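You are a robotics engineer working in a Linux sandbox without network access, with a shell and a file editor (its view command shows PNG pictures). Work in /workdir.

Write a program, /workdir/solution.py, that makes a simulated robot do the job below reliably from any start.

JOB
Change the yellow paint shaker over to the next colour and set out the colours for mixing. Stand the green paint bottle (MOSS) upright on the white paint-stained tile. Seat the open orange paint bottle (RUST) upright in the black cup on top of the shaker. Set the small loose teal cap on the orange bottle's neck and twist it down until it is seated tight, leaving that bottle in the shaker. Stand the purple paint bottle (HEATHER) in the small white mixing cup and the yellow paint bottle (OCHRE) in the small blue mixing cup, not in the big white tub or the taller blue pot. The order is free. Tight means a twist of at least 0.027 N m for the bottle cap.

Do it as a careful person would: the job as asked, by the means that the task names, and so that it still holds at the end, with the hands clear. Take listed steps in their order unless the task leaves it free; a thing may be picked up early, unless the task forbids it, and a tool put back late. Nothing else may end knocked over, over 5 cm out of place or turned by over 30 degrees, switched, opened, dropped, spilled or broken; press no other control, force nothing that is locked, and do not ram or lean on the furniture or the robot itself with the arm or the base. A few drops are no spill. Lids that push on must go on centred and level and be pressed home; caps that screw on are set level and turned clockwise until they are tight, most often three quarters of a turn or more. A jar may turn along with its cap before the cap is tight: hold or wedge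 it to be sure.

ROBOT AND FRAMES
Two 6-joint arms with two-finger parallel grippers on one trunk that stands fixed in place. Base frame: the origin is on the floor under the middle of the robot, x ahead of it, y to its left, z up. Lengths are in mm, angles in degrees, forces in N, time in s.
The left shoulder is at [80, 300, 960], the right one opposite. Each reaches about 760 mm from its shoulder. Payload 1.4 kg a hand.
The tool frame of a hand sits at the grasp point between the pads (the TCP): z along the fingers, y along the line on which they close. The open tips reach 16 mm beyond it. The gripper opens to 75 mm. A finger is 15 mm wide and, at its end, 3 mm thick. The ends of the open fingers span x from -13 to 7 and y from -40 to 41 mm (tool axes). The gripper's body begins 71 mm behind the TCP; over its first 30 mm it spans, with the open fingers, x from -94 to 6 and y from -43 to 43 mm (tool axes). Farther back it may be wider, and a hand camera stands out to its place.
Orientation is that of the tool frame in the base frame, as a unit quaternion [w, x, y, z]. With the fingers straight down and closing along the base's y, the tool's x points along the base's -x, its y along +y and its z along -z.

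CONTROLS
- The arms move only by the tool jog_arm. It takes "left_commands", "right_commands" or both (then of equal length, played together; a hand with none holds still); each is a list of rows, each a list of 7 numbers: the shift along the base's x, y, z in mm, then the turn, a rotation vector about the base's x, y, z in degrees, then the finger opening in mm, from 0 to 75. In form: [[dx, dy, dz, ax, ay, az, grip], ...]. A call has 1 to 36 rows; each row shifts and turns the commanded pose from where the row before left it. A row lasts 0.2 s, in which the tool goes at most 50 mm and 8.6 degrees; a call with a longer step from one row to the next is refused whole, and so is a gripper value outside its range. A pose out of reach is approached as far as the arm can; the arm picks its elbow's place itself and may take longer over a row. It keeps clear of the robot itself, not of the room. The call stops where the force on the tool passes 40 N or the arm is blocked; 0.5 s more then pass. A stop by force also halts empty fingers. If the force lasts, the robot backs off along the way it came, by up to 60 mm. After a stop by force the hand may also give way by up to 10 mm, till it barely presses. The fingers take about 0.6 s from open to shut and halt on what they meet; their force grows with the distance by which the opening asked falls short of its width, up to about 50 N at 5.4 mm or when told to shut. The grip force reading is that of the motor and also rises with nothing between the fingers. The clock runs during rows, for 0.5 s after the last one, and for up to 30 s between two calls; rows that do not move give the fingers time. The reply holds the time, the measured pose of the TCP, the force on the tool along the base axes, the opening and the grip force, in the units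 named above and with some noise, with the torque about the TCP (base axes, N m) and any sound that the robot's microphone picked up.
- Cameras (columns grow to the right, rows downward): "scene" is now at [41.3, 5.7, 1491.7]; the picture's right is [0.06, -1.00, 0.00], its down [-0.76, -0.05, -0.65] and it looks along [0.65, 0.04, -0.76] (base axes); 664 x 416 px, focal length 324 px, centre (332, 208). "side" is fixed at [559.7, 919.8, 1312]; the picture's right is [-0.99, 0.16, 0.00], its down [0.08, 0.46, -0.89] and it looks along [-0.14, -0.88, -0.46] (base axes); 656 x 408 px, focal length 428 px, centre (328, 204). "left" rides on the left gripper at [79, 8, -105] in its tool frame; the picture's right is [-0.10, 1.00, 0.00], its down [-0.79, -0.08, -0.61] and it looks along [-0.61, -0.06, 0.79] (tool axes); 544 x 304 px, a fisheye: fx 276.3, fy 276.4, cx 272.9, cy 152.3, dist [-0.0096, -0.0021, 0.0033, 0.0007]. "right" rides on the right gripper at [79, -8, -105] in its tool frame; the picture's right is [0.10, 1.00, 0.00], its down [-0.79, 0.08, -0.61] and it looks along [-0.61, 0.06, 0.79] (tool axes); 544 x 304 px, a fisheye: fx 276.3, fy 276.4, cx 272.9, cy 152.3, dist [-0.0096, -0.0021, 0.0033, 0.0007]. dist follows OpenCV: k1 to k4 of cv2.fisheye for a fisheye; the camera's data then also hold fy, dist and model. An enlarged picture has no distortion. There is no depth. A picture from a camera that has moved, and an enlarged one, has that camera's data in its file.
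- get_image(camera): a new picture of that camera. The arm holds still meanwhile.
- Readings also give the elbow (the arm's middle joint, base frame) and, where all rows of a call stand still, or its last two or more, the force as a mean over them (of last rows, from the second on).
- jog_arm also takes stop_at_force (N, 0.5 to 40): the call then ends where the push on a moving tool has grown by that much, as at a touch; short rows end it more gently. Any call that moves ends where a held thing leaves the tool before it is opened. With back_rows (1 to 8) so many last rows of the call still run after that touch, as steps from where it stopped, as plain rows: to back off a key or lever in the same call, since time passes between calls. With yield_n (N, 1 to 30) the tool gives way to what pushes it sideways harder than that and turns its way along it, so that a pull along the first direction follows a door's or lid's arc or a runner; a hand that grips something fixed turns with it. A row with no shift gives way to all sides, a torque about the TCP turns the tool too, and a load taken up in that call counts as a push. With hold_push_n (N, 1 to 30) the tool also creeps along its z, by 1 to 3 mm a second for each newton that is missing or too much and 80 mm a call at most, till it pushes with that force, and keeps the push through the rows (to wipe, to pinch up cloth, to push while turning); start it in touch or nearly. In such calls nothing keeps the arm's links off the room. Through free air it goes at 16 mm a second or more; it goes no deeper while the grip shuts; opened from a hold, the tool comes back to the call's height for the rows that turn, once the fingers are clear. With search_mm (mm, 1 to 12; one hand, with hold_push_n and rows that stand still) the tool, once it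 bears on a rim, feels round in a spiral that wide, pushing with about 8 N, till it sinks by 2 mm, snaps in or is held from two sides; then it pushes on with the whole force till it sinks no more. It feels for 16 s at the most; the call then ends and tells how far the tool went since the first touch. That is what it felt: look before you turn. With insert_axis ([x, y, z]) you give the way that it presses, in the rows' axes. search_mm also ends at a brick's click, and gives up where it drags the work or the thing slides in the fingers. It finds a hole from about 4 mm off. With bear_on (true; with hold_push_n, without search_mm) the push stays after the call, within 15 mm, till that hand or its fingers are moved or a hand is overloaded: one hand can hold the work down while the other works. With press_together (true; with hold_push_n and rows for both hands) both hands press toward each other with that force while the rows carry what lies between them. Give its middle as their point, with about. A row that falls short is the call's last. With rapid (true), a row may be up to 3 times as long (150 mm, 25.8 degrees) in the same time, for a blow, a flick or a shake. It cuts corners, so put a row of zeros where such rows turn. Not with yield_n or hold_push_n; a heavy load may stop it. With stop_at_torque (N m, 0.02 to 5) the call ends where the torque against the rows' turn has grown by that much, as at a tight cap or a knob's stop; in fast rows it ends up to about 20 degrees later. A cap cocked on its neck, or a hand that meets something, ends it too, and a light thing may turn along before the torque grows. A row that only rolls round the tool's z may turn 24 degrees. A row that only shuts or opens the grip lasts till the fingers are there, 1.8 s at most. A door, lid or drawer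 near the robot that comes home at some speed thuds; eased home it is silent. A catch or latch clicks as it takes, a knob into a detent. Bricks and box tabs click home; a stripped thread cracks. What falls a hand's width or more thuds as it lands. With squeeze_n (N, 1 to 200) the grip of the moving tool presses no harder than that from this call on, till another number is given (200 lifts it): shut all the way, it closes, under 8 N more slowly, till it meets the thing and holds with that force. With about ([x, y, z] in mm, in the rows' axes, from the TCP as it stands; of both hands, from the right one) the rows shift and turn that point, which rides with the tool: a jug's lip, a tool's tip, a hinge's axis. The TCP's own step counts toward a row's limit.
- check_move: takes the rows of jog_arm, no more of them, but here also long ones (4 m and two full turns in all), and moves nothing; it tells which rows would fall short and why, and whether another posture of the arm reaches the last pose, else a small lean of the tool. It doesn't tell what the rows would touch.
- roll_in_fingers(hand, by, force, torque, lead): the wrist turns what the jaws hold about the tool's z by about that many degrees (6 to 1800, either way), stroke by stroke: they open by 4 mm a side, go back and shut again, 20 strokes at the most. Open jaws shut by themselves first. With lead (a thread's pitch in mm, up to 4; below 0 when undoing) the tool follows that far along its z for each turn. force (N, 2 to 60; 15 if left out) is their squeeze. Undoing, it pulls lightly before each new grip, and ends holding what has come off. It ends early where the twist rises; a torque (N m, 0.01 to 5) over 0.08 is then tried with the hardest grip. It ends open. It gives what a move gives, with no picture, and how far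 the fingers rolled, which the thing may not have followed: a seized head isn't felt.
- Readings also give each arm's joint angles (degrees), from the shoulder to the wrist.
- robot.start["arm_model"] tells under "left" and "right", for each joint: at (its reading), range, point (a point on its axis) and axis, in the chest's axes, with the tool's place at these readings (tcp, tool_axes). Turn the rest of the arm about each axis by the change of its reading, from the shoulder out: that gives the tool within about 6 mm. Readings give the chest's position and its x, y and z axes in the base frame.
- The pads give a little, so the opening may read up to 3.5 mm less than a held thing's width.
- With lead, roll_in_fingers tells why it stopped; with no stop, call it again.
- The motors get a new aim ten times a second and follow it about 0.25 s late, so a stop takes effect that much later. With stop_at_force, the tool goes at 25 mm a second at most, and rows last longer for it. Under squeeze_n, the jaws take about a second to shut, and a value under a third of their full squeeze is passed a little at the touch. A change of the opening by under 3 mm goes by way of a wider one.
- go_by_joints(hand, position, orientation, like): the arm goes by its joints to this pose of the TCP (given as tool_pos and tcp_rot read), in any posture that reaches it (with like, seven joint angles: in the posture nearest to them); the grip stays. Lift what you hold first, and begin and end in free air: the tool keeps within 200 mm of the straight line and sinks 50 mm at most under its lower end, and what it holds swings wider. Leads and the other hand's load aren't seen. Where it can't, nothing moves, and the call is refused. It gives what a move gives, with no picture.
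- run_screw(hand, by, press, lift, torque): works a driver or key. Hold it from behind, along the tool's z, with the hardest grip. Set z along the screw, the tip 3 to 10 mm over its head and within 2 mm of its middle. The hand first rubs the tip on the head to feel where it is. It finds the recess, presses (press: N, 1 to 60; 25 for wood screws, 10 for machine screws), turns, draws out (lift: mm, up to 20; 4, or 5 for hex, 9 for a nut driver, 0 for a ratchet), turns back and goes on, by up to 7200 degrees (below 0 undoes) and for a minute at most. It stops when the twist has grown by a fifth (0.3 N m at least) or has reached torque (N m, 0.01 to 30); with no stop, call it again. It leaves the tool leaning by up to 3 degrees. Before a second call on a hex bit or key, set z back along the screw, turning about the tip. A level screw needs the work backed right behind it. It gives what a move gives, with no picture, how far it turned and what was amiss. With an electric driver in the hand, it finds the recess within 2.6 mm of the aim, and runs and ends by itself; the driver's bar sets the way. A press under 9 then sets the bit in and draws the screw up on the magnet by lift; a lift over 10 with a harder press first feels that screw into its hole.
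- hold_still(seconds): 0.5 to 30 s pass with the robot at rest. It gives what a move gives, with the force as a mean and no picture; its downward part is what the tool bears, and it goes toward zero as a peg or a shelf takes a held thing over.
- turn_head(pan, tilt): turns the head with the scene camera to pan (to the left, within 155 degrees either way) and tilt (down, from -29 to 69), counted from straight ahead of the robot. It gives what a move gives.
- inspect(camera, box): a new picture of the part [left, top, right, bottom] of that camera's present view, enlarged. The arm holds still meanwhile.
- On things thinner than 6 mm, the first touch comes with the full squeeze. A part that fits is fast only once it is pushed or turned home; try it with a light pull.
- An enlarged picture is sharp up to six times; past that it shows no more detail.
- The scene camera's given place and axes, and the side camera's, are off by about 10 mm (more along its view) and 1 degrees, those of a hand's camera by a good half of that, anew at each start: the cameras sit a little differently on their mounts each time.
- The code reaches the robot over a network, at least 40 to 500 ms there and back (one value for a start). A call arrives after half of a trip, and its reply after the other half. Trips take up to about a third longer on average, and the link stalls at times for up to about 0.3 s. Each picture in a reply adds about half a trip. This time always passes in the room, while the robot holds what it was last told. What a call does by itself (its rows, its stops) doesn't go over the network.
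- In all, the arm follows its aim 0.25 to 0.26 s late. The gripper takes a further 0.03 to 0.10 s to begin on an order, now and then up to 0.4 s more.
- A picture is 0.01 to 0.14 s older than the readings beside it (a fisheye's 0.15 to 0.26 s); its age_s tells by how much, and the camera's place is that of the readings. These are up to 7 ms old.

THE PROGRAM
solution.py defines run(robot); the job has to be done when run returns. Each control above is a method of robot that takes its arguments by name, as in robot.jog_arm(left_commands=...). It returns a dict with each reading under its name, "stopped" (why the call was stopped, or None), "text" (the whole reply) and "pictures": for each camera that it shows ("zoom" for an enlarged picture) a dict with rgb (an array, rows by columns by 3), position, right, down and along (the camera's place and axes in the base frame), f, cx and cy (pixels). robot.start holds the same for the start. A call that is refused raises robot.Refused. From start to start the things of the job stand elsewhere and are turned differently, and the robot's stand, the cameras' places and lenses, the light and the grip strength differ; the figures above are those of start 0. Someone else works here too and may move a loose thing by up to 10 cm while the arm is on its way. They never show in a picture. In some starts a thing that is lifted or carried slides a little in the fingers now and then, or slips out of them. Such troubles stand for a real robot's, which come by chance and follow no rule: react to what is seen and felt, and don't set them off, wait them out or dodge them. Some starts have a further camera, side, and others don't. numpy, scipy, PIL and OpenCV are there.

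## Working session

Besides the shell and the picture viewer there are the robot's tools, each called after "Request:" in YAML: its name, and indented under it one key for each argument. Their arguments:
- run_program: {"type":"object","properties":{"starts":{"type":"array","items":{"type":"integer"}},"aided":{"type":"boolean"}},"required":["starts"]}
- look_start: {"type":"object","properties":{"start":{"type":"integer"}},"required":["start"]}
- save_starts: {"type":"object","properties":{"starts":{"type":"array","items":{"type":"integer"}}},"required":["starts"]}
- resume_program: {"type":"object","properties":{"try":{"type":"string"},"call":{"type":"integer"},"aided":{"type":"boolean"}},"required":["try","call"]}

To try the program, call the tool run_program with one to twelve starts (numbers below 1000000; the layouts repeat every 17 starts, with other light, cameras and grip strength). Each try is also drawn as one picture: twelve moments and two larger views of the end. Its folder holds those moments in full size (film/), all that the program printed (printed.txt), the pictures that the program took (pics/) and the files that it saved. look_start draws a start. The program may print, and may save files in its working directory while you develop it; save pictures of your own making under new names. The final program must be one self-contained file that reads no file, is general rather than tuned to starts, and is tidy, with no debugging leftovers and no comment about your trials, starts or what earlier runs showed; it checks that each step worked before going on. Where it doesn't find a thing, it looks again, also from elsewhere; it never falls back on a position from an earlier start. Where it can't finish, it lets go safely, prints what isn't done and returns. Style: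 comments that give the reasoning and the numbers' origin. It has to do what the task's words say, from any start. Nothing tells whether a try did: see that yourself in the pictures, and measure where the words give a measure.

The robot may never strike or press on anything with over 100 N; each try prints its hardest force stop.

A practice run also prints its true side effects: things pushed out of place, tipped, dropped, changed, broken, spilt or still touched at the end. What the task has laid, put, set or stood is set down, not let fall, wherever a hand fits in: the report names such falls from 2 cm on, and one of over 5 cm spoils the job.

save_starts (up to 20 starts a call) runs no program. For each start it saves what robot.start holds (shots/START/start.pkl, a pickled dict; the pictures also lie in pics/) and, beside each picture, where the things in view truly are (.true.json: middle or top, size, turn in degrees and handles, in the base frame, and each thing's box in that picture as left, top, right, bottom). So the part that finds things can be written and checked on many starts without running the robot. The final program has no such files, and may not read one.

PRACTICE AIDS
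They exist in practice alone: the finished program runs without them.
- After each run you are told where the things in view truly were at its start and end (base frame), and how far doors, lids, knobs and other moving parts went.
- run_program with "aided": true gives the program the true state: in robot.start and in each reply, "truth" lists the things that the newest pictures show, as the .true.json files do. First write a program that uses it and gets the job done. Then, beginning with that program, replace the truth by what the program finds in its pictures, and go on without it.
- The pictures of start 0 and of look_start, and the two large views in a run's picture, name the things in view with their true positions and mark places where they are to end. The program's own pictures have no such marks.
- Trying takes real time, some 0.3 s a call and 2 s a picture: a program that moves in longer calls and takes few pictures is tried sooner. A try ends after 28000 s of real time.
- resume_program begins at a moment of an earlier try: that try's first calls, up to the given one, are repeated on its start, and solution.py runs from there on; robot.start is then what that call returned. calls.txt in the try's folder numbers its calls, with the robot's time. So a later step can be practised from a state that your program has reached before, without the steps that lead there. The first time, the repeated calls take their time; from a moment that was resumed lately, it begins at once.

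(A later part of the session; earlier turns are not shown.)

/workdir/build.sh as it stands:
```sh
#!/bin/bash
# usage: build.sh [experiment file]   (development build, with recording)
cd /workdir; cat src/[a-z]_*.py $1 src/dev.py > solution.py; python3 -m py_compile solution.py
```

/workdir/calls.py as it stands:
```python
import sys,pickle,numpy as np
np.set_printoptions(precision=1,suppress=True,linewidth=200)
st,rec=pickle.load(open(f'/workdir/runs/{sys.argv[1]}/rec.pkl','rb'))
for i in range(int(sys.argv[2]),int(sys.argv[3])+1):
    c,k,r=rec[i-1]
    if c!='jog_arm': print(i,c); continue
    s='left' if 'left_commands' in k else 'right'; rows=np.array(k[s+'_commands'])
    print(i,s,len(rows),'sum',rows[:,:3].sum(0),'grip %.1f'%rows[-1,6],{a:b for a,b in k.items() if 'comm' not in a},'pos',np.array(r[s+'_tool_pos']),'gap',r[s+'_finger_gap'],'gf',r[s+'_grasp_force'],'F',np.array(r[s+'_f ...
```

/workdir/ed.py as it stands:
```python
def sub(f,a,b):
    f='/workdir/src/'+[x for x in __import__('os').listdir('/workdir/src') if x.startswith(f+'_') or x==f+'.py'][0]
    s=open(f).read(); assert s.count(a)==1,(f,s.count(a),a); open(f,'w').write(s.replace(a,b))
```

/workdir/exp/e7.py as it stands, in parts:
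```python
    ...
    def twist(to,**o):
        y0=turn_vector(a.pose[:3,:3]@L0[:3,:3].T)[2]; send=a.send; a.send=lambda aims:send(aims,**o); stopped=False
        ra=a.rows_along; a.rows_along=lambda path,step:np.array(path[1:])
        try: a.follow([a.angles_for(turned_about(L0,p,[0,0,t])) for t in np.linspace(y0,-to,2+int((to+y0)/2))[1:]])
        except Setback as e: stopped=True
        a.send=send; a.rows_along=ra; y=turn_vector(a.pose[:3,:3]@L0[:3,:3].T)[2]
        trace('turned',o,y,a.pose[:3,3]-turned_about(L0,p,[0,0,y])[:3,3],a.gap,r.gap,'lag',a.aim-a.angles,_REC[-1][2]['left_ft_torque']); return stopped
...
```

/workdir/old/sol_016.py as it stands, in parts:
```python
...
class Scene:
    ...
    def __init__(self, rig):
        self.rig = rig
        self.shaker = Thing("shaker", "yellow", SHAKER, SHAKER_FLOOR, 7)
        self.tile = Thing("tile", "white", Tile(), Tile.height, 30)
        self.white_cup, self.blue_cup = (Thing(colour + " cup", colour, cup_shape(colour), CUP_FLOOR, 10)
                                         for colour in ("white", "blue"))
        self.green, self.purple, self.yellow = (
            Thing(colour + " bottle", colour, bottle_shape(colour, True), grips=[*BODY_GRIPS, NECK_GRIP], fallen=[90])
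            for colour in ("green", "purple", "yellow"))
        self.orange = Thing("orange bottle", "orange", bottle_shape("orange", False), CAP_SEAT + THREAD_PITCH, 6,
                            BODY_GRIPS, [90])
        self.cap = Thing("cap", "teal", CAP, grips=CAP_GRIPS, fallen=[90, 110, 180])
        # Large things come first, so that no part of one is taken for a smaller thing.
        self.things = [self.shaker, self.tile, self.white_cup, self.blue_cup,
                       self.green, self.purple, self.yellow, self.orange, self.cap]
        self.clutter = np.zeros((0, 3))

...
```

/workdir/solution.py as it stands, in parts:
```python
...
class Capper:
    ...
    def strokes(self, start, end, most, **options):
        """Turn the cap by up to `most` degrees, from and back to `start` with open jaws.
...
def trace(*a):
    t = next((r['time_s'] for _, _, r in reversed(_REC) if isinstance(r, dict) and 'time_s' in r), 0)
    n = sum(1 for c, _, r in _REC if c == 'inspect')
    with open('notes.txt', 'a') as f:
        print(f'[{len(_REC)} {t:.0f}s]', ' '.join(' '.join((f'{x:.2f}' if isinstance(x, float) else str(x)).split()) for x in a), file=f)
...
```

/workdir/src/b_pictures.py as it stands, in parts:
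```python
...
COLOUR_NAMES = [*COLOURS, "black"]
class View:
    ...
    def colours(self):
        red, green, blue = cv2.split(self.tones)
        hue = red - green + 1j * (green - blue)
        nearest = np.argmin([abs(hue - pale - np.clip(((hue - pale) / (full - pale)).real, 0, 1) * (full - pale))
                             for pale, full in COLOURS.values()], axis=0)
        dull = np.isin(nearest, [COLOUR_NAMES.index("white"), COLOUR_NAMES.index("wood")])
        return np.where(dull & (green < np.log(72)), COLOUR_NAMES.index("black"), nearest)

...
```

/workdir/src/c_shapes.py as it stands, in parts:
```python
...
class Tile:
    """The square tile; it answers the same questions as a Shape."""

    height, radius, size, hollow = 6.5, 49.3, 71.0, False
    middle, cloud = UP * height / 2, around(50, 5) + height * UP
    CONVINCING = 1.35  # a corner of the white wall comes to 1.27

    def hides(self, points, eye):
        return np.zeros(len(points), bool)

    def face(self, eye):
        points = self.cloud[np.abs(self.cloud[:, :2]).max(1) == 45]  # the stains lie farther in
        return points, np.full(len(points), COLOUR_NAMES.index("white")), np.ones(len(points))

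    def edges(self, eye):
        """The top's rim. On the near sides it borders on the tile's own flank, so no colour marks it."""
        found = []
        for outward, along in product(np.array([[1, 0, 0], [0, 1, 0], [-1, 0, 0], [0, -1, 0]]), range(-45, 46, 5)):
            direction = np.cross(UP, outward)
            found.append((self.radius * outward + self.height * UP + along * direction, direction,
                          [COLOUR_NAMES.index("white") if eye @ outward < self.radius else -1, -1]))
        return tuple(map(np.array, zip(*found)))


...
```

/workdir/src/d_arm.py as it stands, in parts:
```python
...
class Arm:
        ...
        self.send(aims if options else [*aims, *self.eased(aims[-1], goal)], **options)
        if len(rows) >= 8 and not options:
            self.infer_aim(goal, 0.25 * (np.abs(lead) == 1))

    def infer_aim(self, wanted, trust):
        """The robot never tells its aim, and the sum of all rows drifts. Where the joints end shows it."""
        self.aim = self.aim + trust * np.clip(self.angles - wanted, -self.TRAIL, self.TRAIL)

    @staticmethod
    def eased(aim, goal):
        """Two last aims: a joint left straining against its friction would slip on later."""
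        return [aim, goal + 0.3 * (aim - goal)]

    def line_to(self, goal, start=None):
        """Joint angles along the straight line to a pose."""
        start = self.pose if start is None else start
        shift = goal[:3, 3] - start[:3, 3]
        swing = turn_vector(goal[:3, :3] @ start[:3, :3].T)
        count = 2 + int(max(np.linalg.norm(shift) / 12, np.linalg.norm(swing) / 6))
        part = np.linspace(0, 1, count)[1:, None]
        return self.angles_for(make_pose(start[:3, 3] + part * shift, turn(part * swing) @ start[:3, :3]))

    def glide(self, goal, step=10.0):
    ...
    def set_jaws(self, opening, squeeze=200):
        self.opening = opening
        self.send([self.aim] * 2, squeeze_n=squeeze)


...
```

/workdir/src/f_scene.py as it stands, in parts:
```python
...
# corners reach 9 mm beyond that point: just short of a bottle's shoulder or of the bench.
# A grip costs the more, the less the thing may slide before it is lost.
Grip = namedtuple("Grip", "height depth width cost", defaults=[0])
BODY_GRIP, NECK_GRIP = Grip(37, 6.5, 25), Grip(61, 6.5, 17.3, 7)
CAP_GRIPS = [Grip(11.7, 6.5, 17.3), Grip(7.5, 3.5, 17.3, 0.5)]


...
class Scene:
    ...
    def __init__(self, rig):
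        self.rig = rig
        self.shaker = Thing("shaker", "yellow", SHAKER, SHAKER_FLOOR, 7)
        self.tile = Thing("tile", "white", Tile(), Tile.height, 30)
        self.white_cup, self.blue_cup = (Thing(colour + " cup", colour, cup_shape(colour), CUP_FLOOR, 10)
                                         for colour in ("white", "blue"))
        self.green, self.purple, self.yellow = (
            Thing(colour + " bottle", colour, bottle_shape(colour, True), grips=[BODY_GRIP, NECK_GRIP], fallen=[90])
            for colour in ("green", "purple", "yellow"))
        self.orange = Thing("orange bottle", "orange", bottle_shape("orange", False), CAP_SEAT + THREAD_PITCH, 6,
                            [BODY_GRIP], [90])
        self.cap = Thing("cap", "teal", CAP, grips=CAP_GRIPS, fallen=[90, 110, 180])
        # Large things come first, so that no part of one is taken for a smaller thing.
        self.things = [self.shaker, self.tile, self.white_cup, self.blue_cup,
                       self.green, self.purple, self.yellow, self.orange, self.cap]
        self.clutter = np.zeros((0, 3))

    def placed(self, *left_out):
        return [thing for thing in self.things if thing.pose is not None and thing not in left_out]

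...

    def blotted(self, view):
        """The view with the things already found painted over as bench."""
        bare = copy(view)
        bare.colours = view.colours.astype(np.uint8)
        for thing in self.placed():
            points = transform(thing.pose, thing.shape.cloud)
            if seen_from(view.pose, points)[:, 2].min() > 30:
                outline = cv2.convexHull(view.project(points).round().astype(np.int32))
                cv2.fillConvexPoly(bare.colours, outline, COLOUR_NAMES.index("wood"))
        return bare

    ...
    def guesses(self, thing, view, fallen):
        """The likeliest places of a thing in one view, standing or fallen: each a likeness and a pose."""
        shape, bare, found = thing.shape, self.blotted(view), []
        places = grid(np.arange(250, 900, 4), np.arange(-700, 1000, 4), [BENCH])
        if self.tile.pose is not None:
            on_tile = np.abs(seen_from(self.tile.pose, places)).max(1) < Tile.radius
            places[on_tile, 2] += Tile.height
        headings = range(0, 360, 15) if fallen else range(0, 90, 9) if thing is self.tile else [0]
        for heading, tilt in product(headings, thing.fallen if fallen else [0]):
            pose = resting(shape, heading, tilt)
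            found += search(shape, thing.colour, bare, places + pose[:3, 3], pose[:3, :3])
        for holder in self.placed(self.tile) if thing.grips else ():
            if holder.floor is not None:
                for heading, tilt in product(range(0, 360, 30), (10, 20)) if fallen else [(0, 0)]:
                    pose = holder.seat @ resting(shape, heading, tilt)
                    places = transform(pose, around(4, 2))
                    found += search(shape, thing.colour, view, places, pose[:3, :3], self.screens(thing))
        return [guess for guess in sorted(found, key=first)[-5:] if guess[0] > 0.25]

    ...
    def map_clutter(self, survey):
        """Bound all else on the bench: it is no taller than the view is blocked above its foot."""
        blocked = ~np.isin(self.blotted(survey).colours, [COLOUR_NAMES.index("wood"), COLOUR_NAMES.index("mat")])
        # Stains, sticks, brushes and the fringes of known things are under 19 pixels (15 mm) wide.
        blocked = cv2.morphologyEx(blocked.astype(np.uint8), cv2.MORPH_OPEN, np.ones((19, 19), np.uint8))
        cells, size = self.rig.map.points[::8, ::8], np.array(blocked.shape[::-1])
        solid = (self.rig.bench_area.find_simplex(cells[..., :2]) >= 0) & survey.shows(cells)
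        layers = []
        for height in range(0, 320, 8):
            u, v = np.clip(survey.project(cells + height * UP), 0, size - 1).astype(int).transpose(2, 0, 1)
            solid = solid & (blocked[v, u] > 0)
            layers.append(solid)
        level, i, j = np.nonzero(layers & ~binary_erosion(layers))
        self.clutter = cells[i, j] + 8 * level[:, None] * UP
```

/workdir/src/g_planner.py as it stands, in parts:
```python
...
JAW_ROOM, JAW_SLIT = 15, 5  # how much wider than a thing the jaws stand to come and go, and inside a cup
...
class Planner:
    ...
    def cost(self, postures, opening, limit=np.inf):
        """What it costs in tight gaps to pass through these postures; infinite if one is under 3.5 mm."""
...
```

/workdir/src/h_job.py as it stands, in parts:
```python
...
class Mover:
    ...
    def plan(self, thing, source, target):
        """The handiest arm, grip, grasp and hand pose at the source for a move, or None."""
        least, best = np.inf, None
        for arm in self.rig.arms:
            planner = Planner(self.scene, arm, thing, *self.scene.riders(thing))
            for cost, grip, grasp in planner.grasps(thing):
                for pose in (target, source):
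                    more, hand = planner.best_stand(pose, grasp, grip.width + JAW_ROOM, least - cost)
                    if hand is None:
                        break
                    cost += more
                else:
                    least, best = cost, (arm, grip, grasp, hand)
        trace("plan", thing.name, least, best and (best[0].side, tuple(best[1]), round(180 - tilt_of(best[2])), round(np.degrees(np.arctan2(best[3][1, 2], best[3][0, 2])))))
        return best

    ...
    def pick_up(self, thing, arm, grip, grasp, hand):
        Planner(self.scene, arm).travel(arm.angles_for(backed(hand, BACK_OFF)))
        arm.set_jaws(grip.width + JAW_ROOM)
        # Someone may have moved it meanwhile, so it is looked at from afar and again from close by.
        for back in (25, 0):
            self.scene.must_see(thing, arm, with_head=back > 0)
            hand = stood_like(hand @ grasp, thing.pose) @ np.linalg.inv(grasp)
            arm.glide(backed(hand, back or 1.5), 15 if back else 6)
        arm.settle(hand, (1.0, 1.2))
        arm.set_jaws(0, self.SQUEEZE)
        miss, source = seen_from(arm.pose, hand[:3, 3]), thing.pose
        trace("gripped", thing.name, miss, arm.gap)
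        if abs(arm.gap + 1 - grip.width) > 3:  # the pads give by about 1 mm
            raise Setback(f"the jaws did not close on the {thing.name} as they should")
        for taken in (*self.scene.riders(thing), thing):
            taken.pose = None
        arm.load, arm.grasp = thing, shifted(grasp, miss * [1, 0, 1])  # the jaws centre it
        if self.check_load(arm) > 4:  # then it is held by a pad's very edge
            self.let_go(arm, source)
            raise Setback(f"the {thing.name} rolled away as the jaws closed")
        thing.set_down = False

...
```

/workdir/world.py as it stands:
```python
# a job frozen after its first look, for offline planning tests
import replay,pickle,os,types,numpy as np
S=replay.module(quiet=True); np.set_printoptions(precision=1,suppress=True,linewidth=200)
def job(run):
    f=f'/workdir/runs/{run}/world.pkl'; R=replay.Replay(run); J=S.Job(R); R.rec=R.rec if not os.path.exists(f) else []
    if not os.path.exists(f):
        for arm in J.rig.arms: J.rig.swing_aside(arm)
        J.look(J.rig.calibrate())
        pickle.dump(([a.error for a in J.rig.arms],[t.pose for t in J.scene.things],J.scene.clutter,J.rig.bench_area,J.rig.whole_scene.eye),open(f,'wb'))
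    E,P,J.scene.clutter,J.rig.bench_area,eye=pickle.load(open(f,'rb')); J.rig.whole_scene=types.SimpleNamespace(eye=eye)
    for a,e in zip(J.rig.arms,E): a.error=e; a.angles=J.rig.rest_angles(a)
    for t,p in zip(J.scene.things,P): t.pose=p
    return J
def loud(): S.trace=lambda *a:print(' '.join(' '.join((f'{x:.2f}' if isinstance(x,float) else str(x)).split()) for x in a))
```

View /workdir/v/a.png

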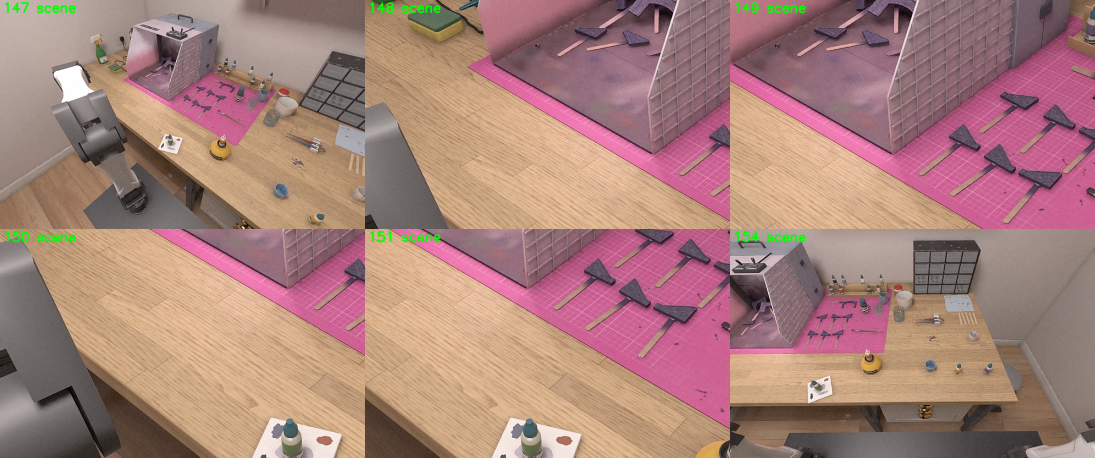

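```bash
cd /workdir && sed -n '/DROPPING green/,/STEP seat/p' runs/019_start33/notes.txt | grep -vE 'confirm|reg |travel| inf ' | cut -c1-210 | head -42; python3 calls.py 019_start33 79 83
```

```text
[58 114s] DROPPING green 15 26
[59 119s] SETBACK the held thing left the tool
[63 127s] TRUTH bottle[516,364,812]t90y164 bottle[526,318,834]t0y22
[70 127s] seek green bottle [0.62 0.85 1.63 1.63 1.63 1.63] (array([517.67, 319.27, 812.54]), 90)
[70 127s] STEP stand the green bottle on the tile
[70 127s] plan green bottle 0.30 ('left', (37, 6.5, 25, 0), 38, -30)
[70 127s] plan green bottle 0.04 ('left', (37, 6.5, 25, 0), 38, 10)
[70 127s] plan green bottle 0.37 ('left', (37, 6.5, 25, 0), 38, -40)
[70 127s] plan green bottle 0.35 ('left', (37, 6.5, 25, 0), 38, -40)
[70 127s] plan green bottle 7.21 ('left', (37, 6.5, 25, 0), 60, -90)
[70 127s] plan green bottle 3.38 ('left', (37, 6.5, 25, 0), 90, -18)
[73 143s] TRUTH cap[524,391,812]t90y164
[74 143s] steer by green bottle 1.68 [ 0.17 -0.31 -0.05] 2.13 1.00
[76 147s] steer by green bottle 1.57 [-0.01 -0.03 -0.02] 0.52 1.00
[80 155s] gripped green bottle [-0.19 -0.85 1.2 ] 24.30
[81 155s] TRUTH bottle[516,363,812]t90y161 bottle[527,317,834]t0y22 cap[524,390,812]t90y161
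[81 155s] in hand green bottle 1.51 [-0.35 0.24 -0.54] 0.98 24.30
[82 158s] STOPPED stopped in row 12 (left hand): the held thing left the tool; the commanded pose is now the measured one
[82 158s] SETBACK the left arm stopped in row 12 (left hand): the held thing left the tool; the commanded pose is now the measured one
[86 166s] TRUTH bottle[531,375,813]t90y-9
[93 166s] seek green bottle [0.58 0.9 1.39 0.86 1.55 1.54] (array([537.18, 328.47, 812.54]), 90)
[93 166s] STEP seat the orange bottle in the shaker
79 left 3 sum [-1.3  0.8 -0.8] grip 40.0 {} pos [515.8 362.7 820.1] gap 40.1 gf 0.0 F [-4.5 -0.8 -0.1] 
80 left 2 sum [0. 0. 0.] grip 0.0 {'squeeze_n': 15} pos [514.8 363.  820.4] gap 24.3 gf 11.5 F [-3.8 -1.4  0.9] 
81 inspect
82 left 15 sum [ 0.2  0.2 83.4] grip 0.0 {} pos [514.5 363.3 883.5] gap 4.6 gf 0.1 F [5.2 1.9 1.1] stopped in row 12 (left hand): the held thing left the tool; the commanded pose is now the measured one
83 left 2 sum [0. 0. 0.] grip 30.0 {'squeeze_n': 200} pos [514.9 362.2 883.2] gap 30.0 gf 0.1 F [-0.8  0.2 -0.1] 
```

```bash
cd /workdir && python3 - <<'EOF'
from ed import sub
sub('f','''    def blotted(self, view):
        """The view with the things already found painted over as bench."""
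        bare = copy(view)
        bare.colours = view.colours.astype(np.uint8)
        for thing in self.placed():
''','''    @staticmethod
    def blotted(view, things):
        """The view with these things painted over as bench."""
        bare = copy(view)
        bare.colours = view.colours.copy()
        for thing in things:
''')
sub('f','''        shape, bare, found = thing.shape, self.blotted(view), []
''','''        alike = [other for other in self.placed() if COLOUR_NAMES.index(thing.colour) in other.shape.colours]
        shape, bare, found = thing.shape, self.blotted(view, alike), []
''')
sub('f','''        blocked = ~np.isin(self.blotted(survey).colours, [COLOUR_NAMES.index("wood"), COLOUR_NAMES.index("mat")])
''','''        colours = self.blotted(survey, self.placed()).colours
        blocked = ~np.isin(colours, [COLOUR_NAMES.index("wood"), COLOUR_NAMES.index("mat")])
''')
sub('c','''    CONVINCING = 1.35  #''','''    colours = [COLOUR_NAMES.index("white")]
    CONVINCING = 1.35  #''')
sub('c','np.full(len(points), COLOUR_NAMES.index("white"))','np.repeat(self.colours, len(points))')
sub('c','[COLOUR_NAMES.index("white") if eye @ outward','[self.colours[0] if eye @ outward')
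sub('b','''COLOUR_NAMES.index("black"), nearest)''','''COLOUR_NAMES.index("black"), nearest).astype(np.uint8)''')
sub('f','''# A grip costs the more, the less the thing may slide before it is lost.
Grip = namedtuple("Grip", "height depth width cost", defaults=[0])
BODY_GRIP, NECK_GRIP = Grip(37, 6.5, 25), Grip(61, 6.5, 17.3, 7)
CAP_GRIPS = [Grip(11.7, 6.5, 17.3), Grip(7.5, 3.5, 17.3, 0.5)]
''','''# The jaws come with so much room. The less secure grips, for tight places, have a cost.
Grip = namedtuple("Grip", "height depth width room cost", defaults=[15, 0])
BODY_GRIPS = [Grip(37, 6.5, 25), Grip(37, 4.5, 25, 8, 6), Grip(18, 6.5, 25, 8, 7)]
NECK_GRIP = Grip(61, 6.5, 17.3, 10, 7)
CAP_GRIPS = [Grip(11.7, 6.5, 17.3), Grip(7.5, 3.5, 17.3, 15, 0.5), Grip(6, 3, 17.3, 8, 4)]
''')
sub('f','grips=[BODY_GRIP, NECK_GRIP]','grips=[*BODY_GRIPS, NECK_GRIP]')
sub('f','[BODY_GRIP], [90])','BODY_GRIPS, [90])')
sub('h','pose, grasp, grip.width + JAW_ROOM, least','pose, grasp, grip.width + grip.room, least')
sub('h','arm.set_jaws(grip.width + JAW_ROOM)','arm.set_jaws(grip.width + grip.room)')
EOF
./build.sh; export OMP_NUM_THREADS=1; timeout 570 python3 t_lie.py 1 4 green,orange,cap,purple,yellow 014_start2 018_start28 > v/l1.txt & timeout 570 python3 t_lie.py 2 4 green,orange,cap,purple,yellow 014_start3 016_start15 > v/l2.txt; wait; cat v/l1.txt v/l2.txt | awk '{s=$1" "$2; for(i=3;i<=NF;i++) if($i~/FAIL/) s=s" "$i; print s}' | grep FAIL; wc -l v/l?.txt
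```

```text
start2 orange FAIL(511,217,h199,r8,25s)
start2 cap FAIL(552,194,h27,r9,19s)
start2 purple FAIL(550,-408,h284,r14,19s) FAIL(531,-410,h201,r11,19s)
start28 yellow FAIL(692,-44,h126,r40,36s)
start3 cap FAIL(567,228,h296,r22,21s) FAIL(477,221,h241,r12,20s)
start3 yellow FAIL(646,-172,h298,r27,28s)
start15 cap FAIL(447,302,h264,r24,26s)
  10 v/l1.txt
  10 v/l2.txt
  20 total
```

```bash
cd /workdir && grep -h stroke runs/01[5678]*/notes.txt | awk '{d=$4-p; if($5==2) printf "%.0f ", d; if($5==0 && q==1) printf "[false %.0f] ", p; p=$4; q=$5}'; echo; python3 - <<'EOF'
from ed import sub
sub('h','''        Returns how far it turned, and whether two strokes running were stopped by its twist.
''','''        Returns how far it turned, and whether its twist stopped one stroke and then the next
        at once: the joints' friction alone stops a single stroke now and then.
''')
sub('h','''        turned, stops = 0.0, 0
        while stops < 2 and turned < most:
''','''        turned, stopped, fast = 0.0, False, False
        while not fast and turned < most:
''')
sub('h','''            stops = stops + 1 if left.twist_stop else 0
            trace("stroke", turned, stops,''','''            stopped, fast = left.twist_stop, stopped and left.twist_stop and abs(yaw - start) < 20
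            trace("stroke", turned, stopped + int(fast),''')
sub('h','return turned, stops == 2','return turned, fast')
sub('h','''turned, stopped = self.strokes(''','''turned, fast = self.strokes(''')
sub('h','self.tight = stopped and','self.tight = fast and')
sub('h','if stopped and not self.tight','if fast and not self.tight')
sub('h','" if stopped else "','" if fast else "')
EOF
./build.sh; cp solution.py old/sol_020.py
```

```text
1 1 1 2 1 2 2 2 2 1 5 1 2 1 7 1 1 2 1 1 3 1 2 2 2 2 2 11 2 4 [false 178] 5 2 
```

Request:
run_program:
  starts: [30,36,33,40,41,42,43,44]
  aided: true

```text
start 30: the program ran to its end; ended at 532 s after 304 calls; force stops 0; side effects: none; picture: runs/020_start30/film.png
truly, at the start (base frame, mm): paint bottle middle [520.0, 150.0, 900.0], turned -90.0 degrees; palette tile middle [460.0, 437.0, 803.0], turned 108.0 degrees; paint bottle middle [528.0, 284.0, 834.0], turned -140.0 degrees; paint shaker cup top [520.0, 150.0, 866.0], turned -90.0 degrees; paint bottle middle [480.0, -400.0, 834.0], turned -90.0 degrees; mixing cup middle [630.0, -341.0, 821.0], turned -100.0 degrees; paint bottle middle [480.0, -260.0, 834.0], turned -90.0 degrees; mixing cup middle [557.0, -265.0, 821.0], turned 148.0 degrees; bottle cap middle [460.0, 250.0, 811.0], turned -90.0 degrees; bottle cap middle [520.0, 150.0, 929.0], turned -90.0 degrees; shaker cup middle [520.0, 150.0, 865.0], slid to -0.0 (shut 0.0, open 4.0); bottle cap middle [480.0, -260.0, 863.0], turned -90.0 degrees; paint shaker middle [520.0, 150.0, 828.0], turned -90.0 degrees; bottle cap middle [480.0, -400.0, 863.0], turned -90.0 degrees
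truly, at the end (base frame, mm): paint bottle middle [457.0, 436.0, 841.0], turned -53.0 degrees; palette tile middle [460.0, 437.0, 803.0], turned 108.0 degrees; paint bottle middle [517.0, 152.0, 900.0], turned -160.0 degrees; paint shaker cup top [520.0, 150.0, 866.0], turned -90.0 degrees; paint bottle middle [626.0, -340.0, 838.0], turned -89.0 degrees; mixing cup middle [630.0, -341.0, 821.0], turned -100.0 degrees; paint bottle middle [553.0, -265.0, 838.0], turned -91.0 degrees; mixing cup middle [557.0, -265.0, 821.0], turned 148.0 degrees; bottle cap middle [457.0, 436.0, 870.0], turned -53.0 degrees
truly, parts that move: shaker cup slides from 0 (shut) to 4 (open) mm: -0 at the start, -0 to 0.1 on the way, -0 at the end; second bench drawer unit drawer slides from 0 (shut) to 475 (open) mm: 0 at the start, 0 to 0 on the way, 0 at the end
The cap turned by 359 degrees and then held against 0.08 N m.
The job is done.

start 36: the program ran to its end; ended at 523 s after 300 calls; force stops 0; side effects: none; picture: runs/020_start36/film.png
truly, at the start (base frame, mm): paint bottle middle [520.0, 150.0, 900.0], turned -90.0 degrees; palette tile middle [506.0, 383.0, 803.0], turned 147.0 degrees; paint bottle middle [497.0, 242.0, 834.0], turned 173.0 degrees; paint shaker cup top [520.0, 150.0, 866.0], turned -90.0 degrees; paint bottle middle [480.0, -400.0, 834.0], turned -90.0 degrees; mixing cup middle [525.0, -458.0, 821.0], turned 7.0 degrees; paint bottle middle [480.0, -260.0, 834.0], turned -90.0 degrees; mixing cup middle [567.0, -119.0, 821.0], turned 49.0 degrees; bottle cap middle [480.0, -260.0, 863.0], turned -90.0 degrees; bottle cap middle [460.0, 250.0, 811.0], turned -90.0 degrees; bottle cap middle [520.0, 150.0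, 929.0], turned -90.0 degrees; shaker cup middle [520.0, 150.0, 865.0], slid to -0.0 (shut 0.0, open 4.0); paint shaker middle [520.0, 150.0, 828.0], turned -90.0 degrees; bottle cap middle [480.0, -400.0, 863.0], turned -90.0 degrees
truly, at the end (base frame, mm): paint bottle middle [503.0, 382.0, 841.0], turned -64.0 degrees; palette tile middle [506.0, 383.0, 803.0], turned 147.0 degrees; paint bottle middle [520.0, 151.0, 900.0], turned 163.0 degrees; paint shaker cup top [520.0, 150.0, 866.0], turned -90.0 degrees; paint bottle middle [528.0, -458.0, 838.0], turned -111.0 degrees; mixing cup middle [525.0, -458.0, 821.0], turned 7.0 degrees; paint bottle middle [565.0, -120.0, 838.0], turned -80.0 degrees; mixing cup middle [567.0, -119.0, 821.0], turned 49.0 degrees; bottle cap middle [528.0, -458.0, 867.0], turned -111.0 degrees; bottle cap middle [503.0, 382.0, 870.0], turned -64.0 degrees
truly, parts that move: shaker cup slides from 0 (shut) to 4 (open) mm: -0 at the start, -0 to 0.3 on the way, -0 at the end; second bench drawer unit drawer slides from 0 (shut) to 475 (open) mm: 0 at the start, 0 to 0 on the way, 0 at the end
The cap turned by 365 degrees and then held against 0.08 N m.
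The job is done.

start 33: the program ran to its end; ended at 568 s after 319 calls; force stops 0; side effects: none; picture: runs/020_start33/film.png
truly, at the start (base frame, mm): paint bottle middle [470.0, 200.0, 900.0], turned -90.0 degrees; palette tile middle [421.0, 466.0, 803.0], turned -148.0 degrees; paint bottle middle [526.0, 318.0, 834.0], turned 21.0 degrees; paint shaker cup top [470.0, 200.0, 866.0], turned -90.0 degrees; paint bottle middle [430.0, -350.0, 834.0], turned -90.0 degrees; mixing cup middle [503.0, -343.0, 821.0], turned 69.0 degrees; paint bottle middle [430.0, -210.0, 834.0], turned -90.0 degrees; mixing cup middle [587.0, -293.0, 821.0], turned 20.0 degrees; bottle cap middle [430.0, -350.0, 863.0], turned -90.0 degrees; bottle cap middle [430.0, -210.0, 863.0], turned -90.0 degrees; bottle cap middle [410.0, 300.0, 811.0], turned -90.0 degrees; bottle cap middle [470.0, 200.0, 929.0], turned -90.0 degrees; shaker cup middle [470.0, 200.0, 865.0], slid to -0.0 (shut 0.0, open 4.0); paint shaker middle [470.0, 200.0, 828.0], turned -90.0 degrees; craft stick middle [810.0, -300.0, 801.0], turned -2.0 degrees; craft stick middle [814.0, -323.0, 801.0], turned 2.0 degrees
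truly, at the end (base frame, mm): paint bottle middle [419.0, 466.0, 841.0], turned -49.0 degrees; palette tile middle [421.0, 466.0, 803.0], turned -148.0 degrees; paint bottle middle [468.0, 202.0, 900.0], turned 10.0 degrees; paint shaker cup top [470.0, 200.0, 866.0], turned -90.0 degrees; paint bottle middle [501.0, -342.0, 838.0], turned -90.0 degrees; mixing cup middle [503.0, -343.0, 821.0], turned 69.0 degrees; paint bottle middle [583.0, -291.0, 838.0], turned -124.0 degrees; mixing cup middle [586.0, -293.0, 821.0], turned 20.0 degrees; bottle cap middle [419.0, 466.0, 870.0], turned -49.0 degrees
truly, parts that move: shaker cup slides from 0 (shut) to 4 (open) mm: -0 at the start, -0 to 0.2 on the way, -0 at the end; second bench drawer unit drawer slides from 0 (shut) to 475 (open) mm: 0 at the start, 0 to 0 on the way, 0 at the end
The cap turned by 362 degrees and then held against 0.08 N m.
Setback while trying to stand the yellow bottle in the blue cup: the right arm stopped in row 4 (right hand): the held thing left the tool; the commanded pose is now the measured one.
The job is done.

start 40: the program ran to its end; ended at 563 s after 283 calls; force stops 0; side effects: none; picture: runs/020_start40/film.png
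truly, at the start (base frame, mm): paint bottle middle [520.0, 150.0, 900.0], turned -90.0 degrees; palette tile middle [408.0, 390.0, 803.0], turned -174.0 degrees; paint bottle middle [519.0, 243.0, 834.0], turned 17.0 degrees; paint shaker cup top [520.0, 150.0, 866.0], turned -90.0 degrees; paint bottle middle [480.0, -400.0, 834.0], turned -90.0 degrees; mixing cup middle [642.0, -384.0, 821.0], turned -77.0 degrees; paint bottle middle [480.0, -260.0, 834.0], turned -90.0 degrees; mixing cup middle [594.0, -219.0, 821.0], turned -31.0 degrees; bottle cap middle [480.0, -260.0, 863.0], turned -90.0 degrees; bottle cap middle [480.0, -400.0, 863.0], turned -90.0 degrees; bottle cap middle [460.0, 250.0, 811.0], turned -90.0 degrees; bottle cap middle [520.0, 150.0, 929.0], turned -90.0 degrees; shaker cup middle [520.0, 150.0, 865.0], slid to -0.0 (shut 0.0, open 4.0); paint shaker middle [520.0, 150.0, 828.0], turned -90.0 degrees
truly, at the end (base frame, mm): paint bottle middle [406.0, 390.0, 841.0], turned -54.0 degrees; palette tile middle [408.0, 390.0, 803.0], turned -174.0 degrees; paint bottle middle [518.0, 152.0, 900.0], turned 8.0 degrees; paint shaker cup top [520.0, 150.0, 866.0], turned -90.0 degrees; paint bottle middle [640.0, -384.0, 838.0], turned -91.0 degrees; mixing cup middle [643.0, -384.0, 821.0], turned -77.0 degrees; paint bottle middle [592.0, -219.0, 838.0], turned -90.0 degrees; mixing cup middle [594.0, -219.0, 821.0], turned -30.0 degrees; bottle cap middle [406.0, 390.0, 870.0], turned -54.0 degrees
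truly, parts that move: shaker cup slides from 0 (shut) to 4 (open) mm: -0 at the start, -0 to 0.1 on the way, -0 at the end; second bench drawer unit drawer slides from 0 (shut) to 475 (open) mm: 0 at the start, 0 to 0 on the way, 0 at the end
The cap turned by 367 degrees and then held against 0.08 N m.
The job is done.

start 41: the program ran to its end; ended at 519 s after 317 calls; force stops 0; side effects: none; picture: runs/020_start41/film.png
truly, at the start (base frame, mm): paint bottle middle [520.0, 150.0, 900.0], turned -90.0 degrees; palette tile middle [535.0, 407.0, 803.0], turned -91.0 degrees; paint bottle middle [575.0, 322.0, 834.0], turned -138.0 degrees; paint shaker cup top [520.0, 150.0, 866.0], turned -90.0 degrees; paint bottle middle [480.0, -400.0, 834.0], turned -90.0 degrees; mixing cup middle [634.0, -442.0, 821.0], turned 63.0 degrees; paint bottle middle [480.0, -260.0, 834.0], turned -90.0 degrees; mixing cup middle [571.0, -101.0, 821.0], turned 50.0 degrees; bottle cap middle [460.0, 250.0, 811.0], turned -90.0 degrees; bottle cap middle [520.0, 150.0, 929.0], turned -90.0 degrees; shaker cup middle [520.0, 150.0, 865.0], slid to -0.0 (shut 0.0, open 4.0); bottle cap middle [480.0, -260.0, 863.0], turned -90.0 degrees; paint shaker middle [520.0, 150.0, 828.0], turned -90.0 degrees; bottle cap middle [480.0, -400.0, 863.0], turned -90.0 degrees
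truly, at the end (base frame, mm): paint bottle middle [532.0, 407.0, 841.0], turned -62.0 degrees; palette tile middle [535.0, 407.0, 803.0], turned -91.0 degrees; paint bottle middle [517.0, 151.0, 900.0], turned -157.0 degrees; paint shaker cup top [520.0, 150.0, 866.0], turned -90.0 degrees; paint bottle middle [632.0, -442.0, 838.0], turned -81.0 degrees; mixing cup middle [634.0, -442.0, 821.0], turned 63.0 degrees; paint bottle middle [573.0, -99.0, 838.0], turned -63.0 degrees; mixing cup middle [570.0, -102.0, 821.0], turned 50.0 degrees
truly, parts that move: shaker cup slides from 0 (shut) to 4 (open) mm: -0 at the start, -0 to 0.1 on the way, -0 at the end; second bench drawer unit drawer slides from 0 (shut) to 475 (open) mm: 0 at the start, 0 to 0 on the way, 0 at the end
The cap turned by 362 degrees and then held against 0.08 N m.
The job is done.

start 42: the program ran to its end; ended at 483 s after 297 calls; force stops 0; side effects: none; picture: runs/020_start42/film.png
truly, at the start (base frame, mm): paint bottle middle [520.0, 150.0, 900.0], turned -90.0 degrees; palette tile middle [438.0, 414.0, 803.0], turned -79.0 degrees; paint bottle middle [449.0, 292.0, 834.0], turned -121.0 degrees; paint shaker cup top [520.0, 150.0, 866.0], turned -90.0 degrees; paint bottle middle [480.0, -400.0, 834.0], turned -90.0 degrees; mixing cup middle [566.0, -353.0, 821.0], turned -3.0 degrees; paint bottle middle [480.0, -260.0, 834.0], turned -90.0 degrees; mixing cup middle [516.0, -194.0, 821.0], turned -83.0 degrees; bottle cap middle [460.0, 250.0, 811.0], turned -90.0 degrees; bottle cap middle [520.0, 150.0, 929.0], turned -90.0 degrees; shaker cup middle [520.0, 150.0, 865.0], slid to -0.0 (shut 0.0, open 4.0); bottle cap middle [480.0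, -260.0, 863.0], turned -90.0 degrees; paint shaker middle [520.0, 150.0, 828.0], turned -90.0 degrees; bottle cap middle [480.0, -400.0, 863.0], turned -90.0 degrees
truly, at the end (base frame, mm): paint bottle middle [437.0, 414.0, 841.0], turned -49.0 degrees; palette tile middle [438.0, 414.0, 803.0], turned -79.0 degrees; paint bottle middle [519.0, 152.0, 900.0], turned -139.0 degrees; paint shaker cup top [520.0, 150.0, 866.0], turned -90.0 degrees; paint bottle middle [564.0, -353.0, 838.0], turned -89.0 degrees; mixing cup middle [566.0, -353.0, 821.0], turned -3.0 degrees; paint bottle middle [513.0, -194.0, 838.0], turned -91.0 degrees; mixing cup middle [516.0, -194.0, 821.0], turned -83.0 degrees; bottle cap middle [437.0, 414.0, 870.0], turned -49.0 degrees
truly, parts that move: shaker cup slides from 0 (shut) to 4 (open) mm: -0 at the start, -0 to 0.3 on the way, -0 at the end; second bench drawer unit drawer slides from 0 (shut) to 475 (open) mm: 0 at the start, 0 to 0 on the way, 0 at the end
The cap turned by 364 degrees and then held against 0.08 N m.
The job is done.

start 43: the program ran to its end; ended at 517 s after 315 calls; force stops 0; side effects: none; picture: runs/020_start43/film.png
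truly, at the start (base frame, mm): paint bottle middle [520.0, 200.0, 900.0], turned -90.0 degrees; palette tile middle [477.0, 501.0, 803.0], turned -24.0 degrees; paint bottle middle [545.0, 284.0, 834.0], turned 160.0 degrees; paint shaker cup top [520.0, 200.0, 866.0], turned -90.0 degrees; paint bottle middle [480.0, -350.0, 834.0], turned -90.0 degrees; mixing cup middle [471.0, -272.0, 821.0], turned -163.0 degrees; paint bottle middle [480.0, -210.0, 834.0], turned -90.0 degrees; mixing cup middle [586.0, -45.0, 821.0], turned 17.0 degrees; bottle cap middle [480.0, -350.0, 863.0], turned -90.0 degrees; bottle cap middle [480.0, -210.0, 863.0], turned -90.0 degrees; bottle cap middle [460.0, 300.0, 811.0], turned -90.0 degrees; bottle cap middle [520.0, 200.0, 929.0], turned -90.0 degrees; top bench drawer unit drawer middle [643.0, -80.0, 623.0], slid to 0.0 (shut 0.0, open 475.0); shaker cup middle [520.0, 200.0, 865.0], slid to -0.0 (shut 0.0, open 4.0); paint shaker middle [520.0, 200.0, 828.0], turned -90.0 degrees
truly, at the end (base frame, mm): paint bottle middle [475.0, 500.0, 841.0], turned -54.0 degrees; palette tile middle [477.0, 501.0, 803.0], turned -24.0 degrees; paint bottle middle [517.0, 202.0, 900.0], turned -179.0 degrees; paint shaker cup top [519.0, 200.0, 866.0], turned -90.0 degrees; paint bottle middle [470.0, -273.0, 838.0], turned -91.0 degrees; mixing cup middle [471.0, -272.0, 821.0], turned -163.0 degrees; paint bottle middle [582.0, -46.0, 838.0], turned -130.0 degrees; mixing cup middle [586.0, -45.0, 821.0], turned 17.0 degrees; bottle cap middle [475.0, 500.0, 870.0], turned -54.0 degrees
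truly, parts that move: top bench drawer unit drawer slides from 0 (shut) to 475 (open) mm: 0 at the start, 0 to 0 on the way, 0 at the end; shaker cup slides from 0 (shut) to 4 (open) mm: -0 at the start, -0 to 0.1 on the way, -0 at the end; second bench drawer unit drawer slides from 0 (shut) to 475 (open) mm: 0 at the start, 0 to 0 on the way, 0 at the end
The cap turned by 363 degrees and then held against 0.08 N m.
The job is done.

start 44: the program ran to its end; ended at 490 s after 303 calls; force stops 0; side effects: none; picture: runs/020_start44/film.png
truly, at the start (base frame, mm): paint bottle middle [520.0, 150.0, 900.0], turned -90.0 degrees; palette tile middle [492.0, 457.0, 803.0], turned 174.0 degrees; paint bottle middle [552.0, 249.0, 834.0], turned 155.0 degrees; paint shaker cup top [520.0, 150.0, 866.0], turned -90.0 degrees; paint bottle middle [480.0, -400.0, 834.0], turned -90.0 degrees; mixing cup middle [572.0, -365.0, 821.0], turned -1.0 degrees; paint bottle middle [480.0, -260.0, 834.0], turned -90.0 degrees; mixing cup middle [628.0, -267.0, 821.0], turned -59.0 degrees; bottle cap middle [460.0, 250.0, 811.0], turned -90.0 degrees; bottle cap middle [520.0, 150.0, 929.0], turned -90.0 degrees; shaker cup middle [520.0, 150.0, 865.0], slid to -0.0 (shut 0.0, open 4.0); bottle cap middle [480.0, -260.0, 863.0], turned -90.0 degrees; paint shaker middle [520.0, 150.0, 828.0], turned -90.0 degrees; bottle cap middle [480.0, -400.0, 863.0], turned -90.0 degrees
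truly, at the end (base frame, mm): paint bottle middle [490.0, 456.0, 841.0], turned -47.0 degrees; palette tile middle [492.0, 457.0, 803.0], turned 174.0 degrees; paint bottle middle [517.0, 152.0, 900.0], turned 134.0 degrees; paint shaker cup top [520.0, 150.0, 866.0], turned -90.0 degrees; paint bottle middle [575.0, -363.0, 838.0], turned -87.0 degrees; mixing cup middle [572.0, -365.0, 821.0], turned -1.0 degrees; paint bottle middle [626.0, -267.0, 838.0], turned -100.0 degrees; mixing cup middle [628.0, -267.0, 821.0], turned -59.0 degrees; bottle cap middle [490.0, 456.0, 870.0], turned -47.0 degrees
truly, parts that move: shaker cup slides from 0 (shut) to 4 (open) mm: -0 at the start, -0 to 0.1 on the way, -0 at the end; top bench drawer unit drawer slides from 0 (shut) to 475 (open) mm: 0 at the start, 0 to 0 on the way, 0 at the end; second bench drawer unit drawer slides from 0 (shut) to 475 (open) mm: 0 at the start, 0 to 0 on the way, 0 at the end
The cap turned by 364 degrees and then held against 0.08 N m.
The job is done.
```

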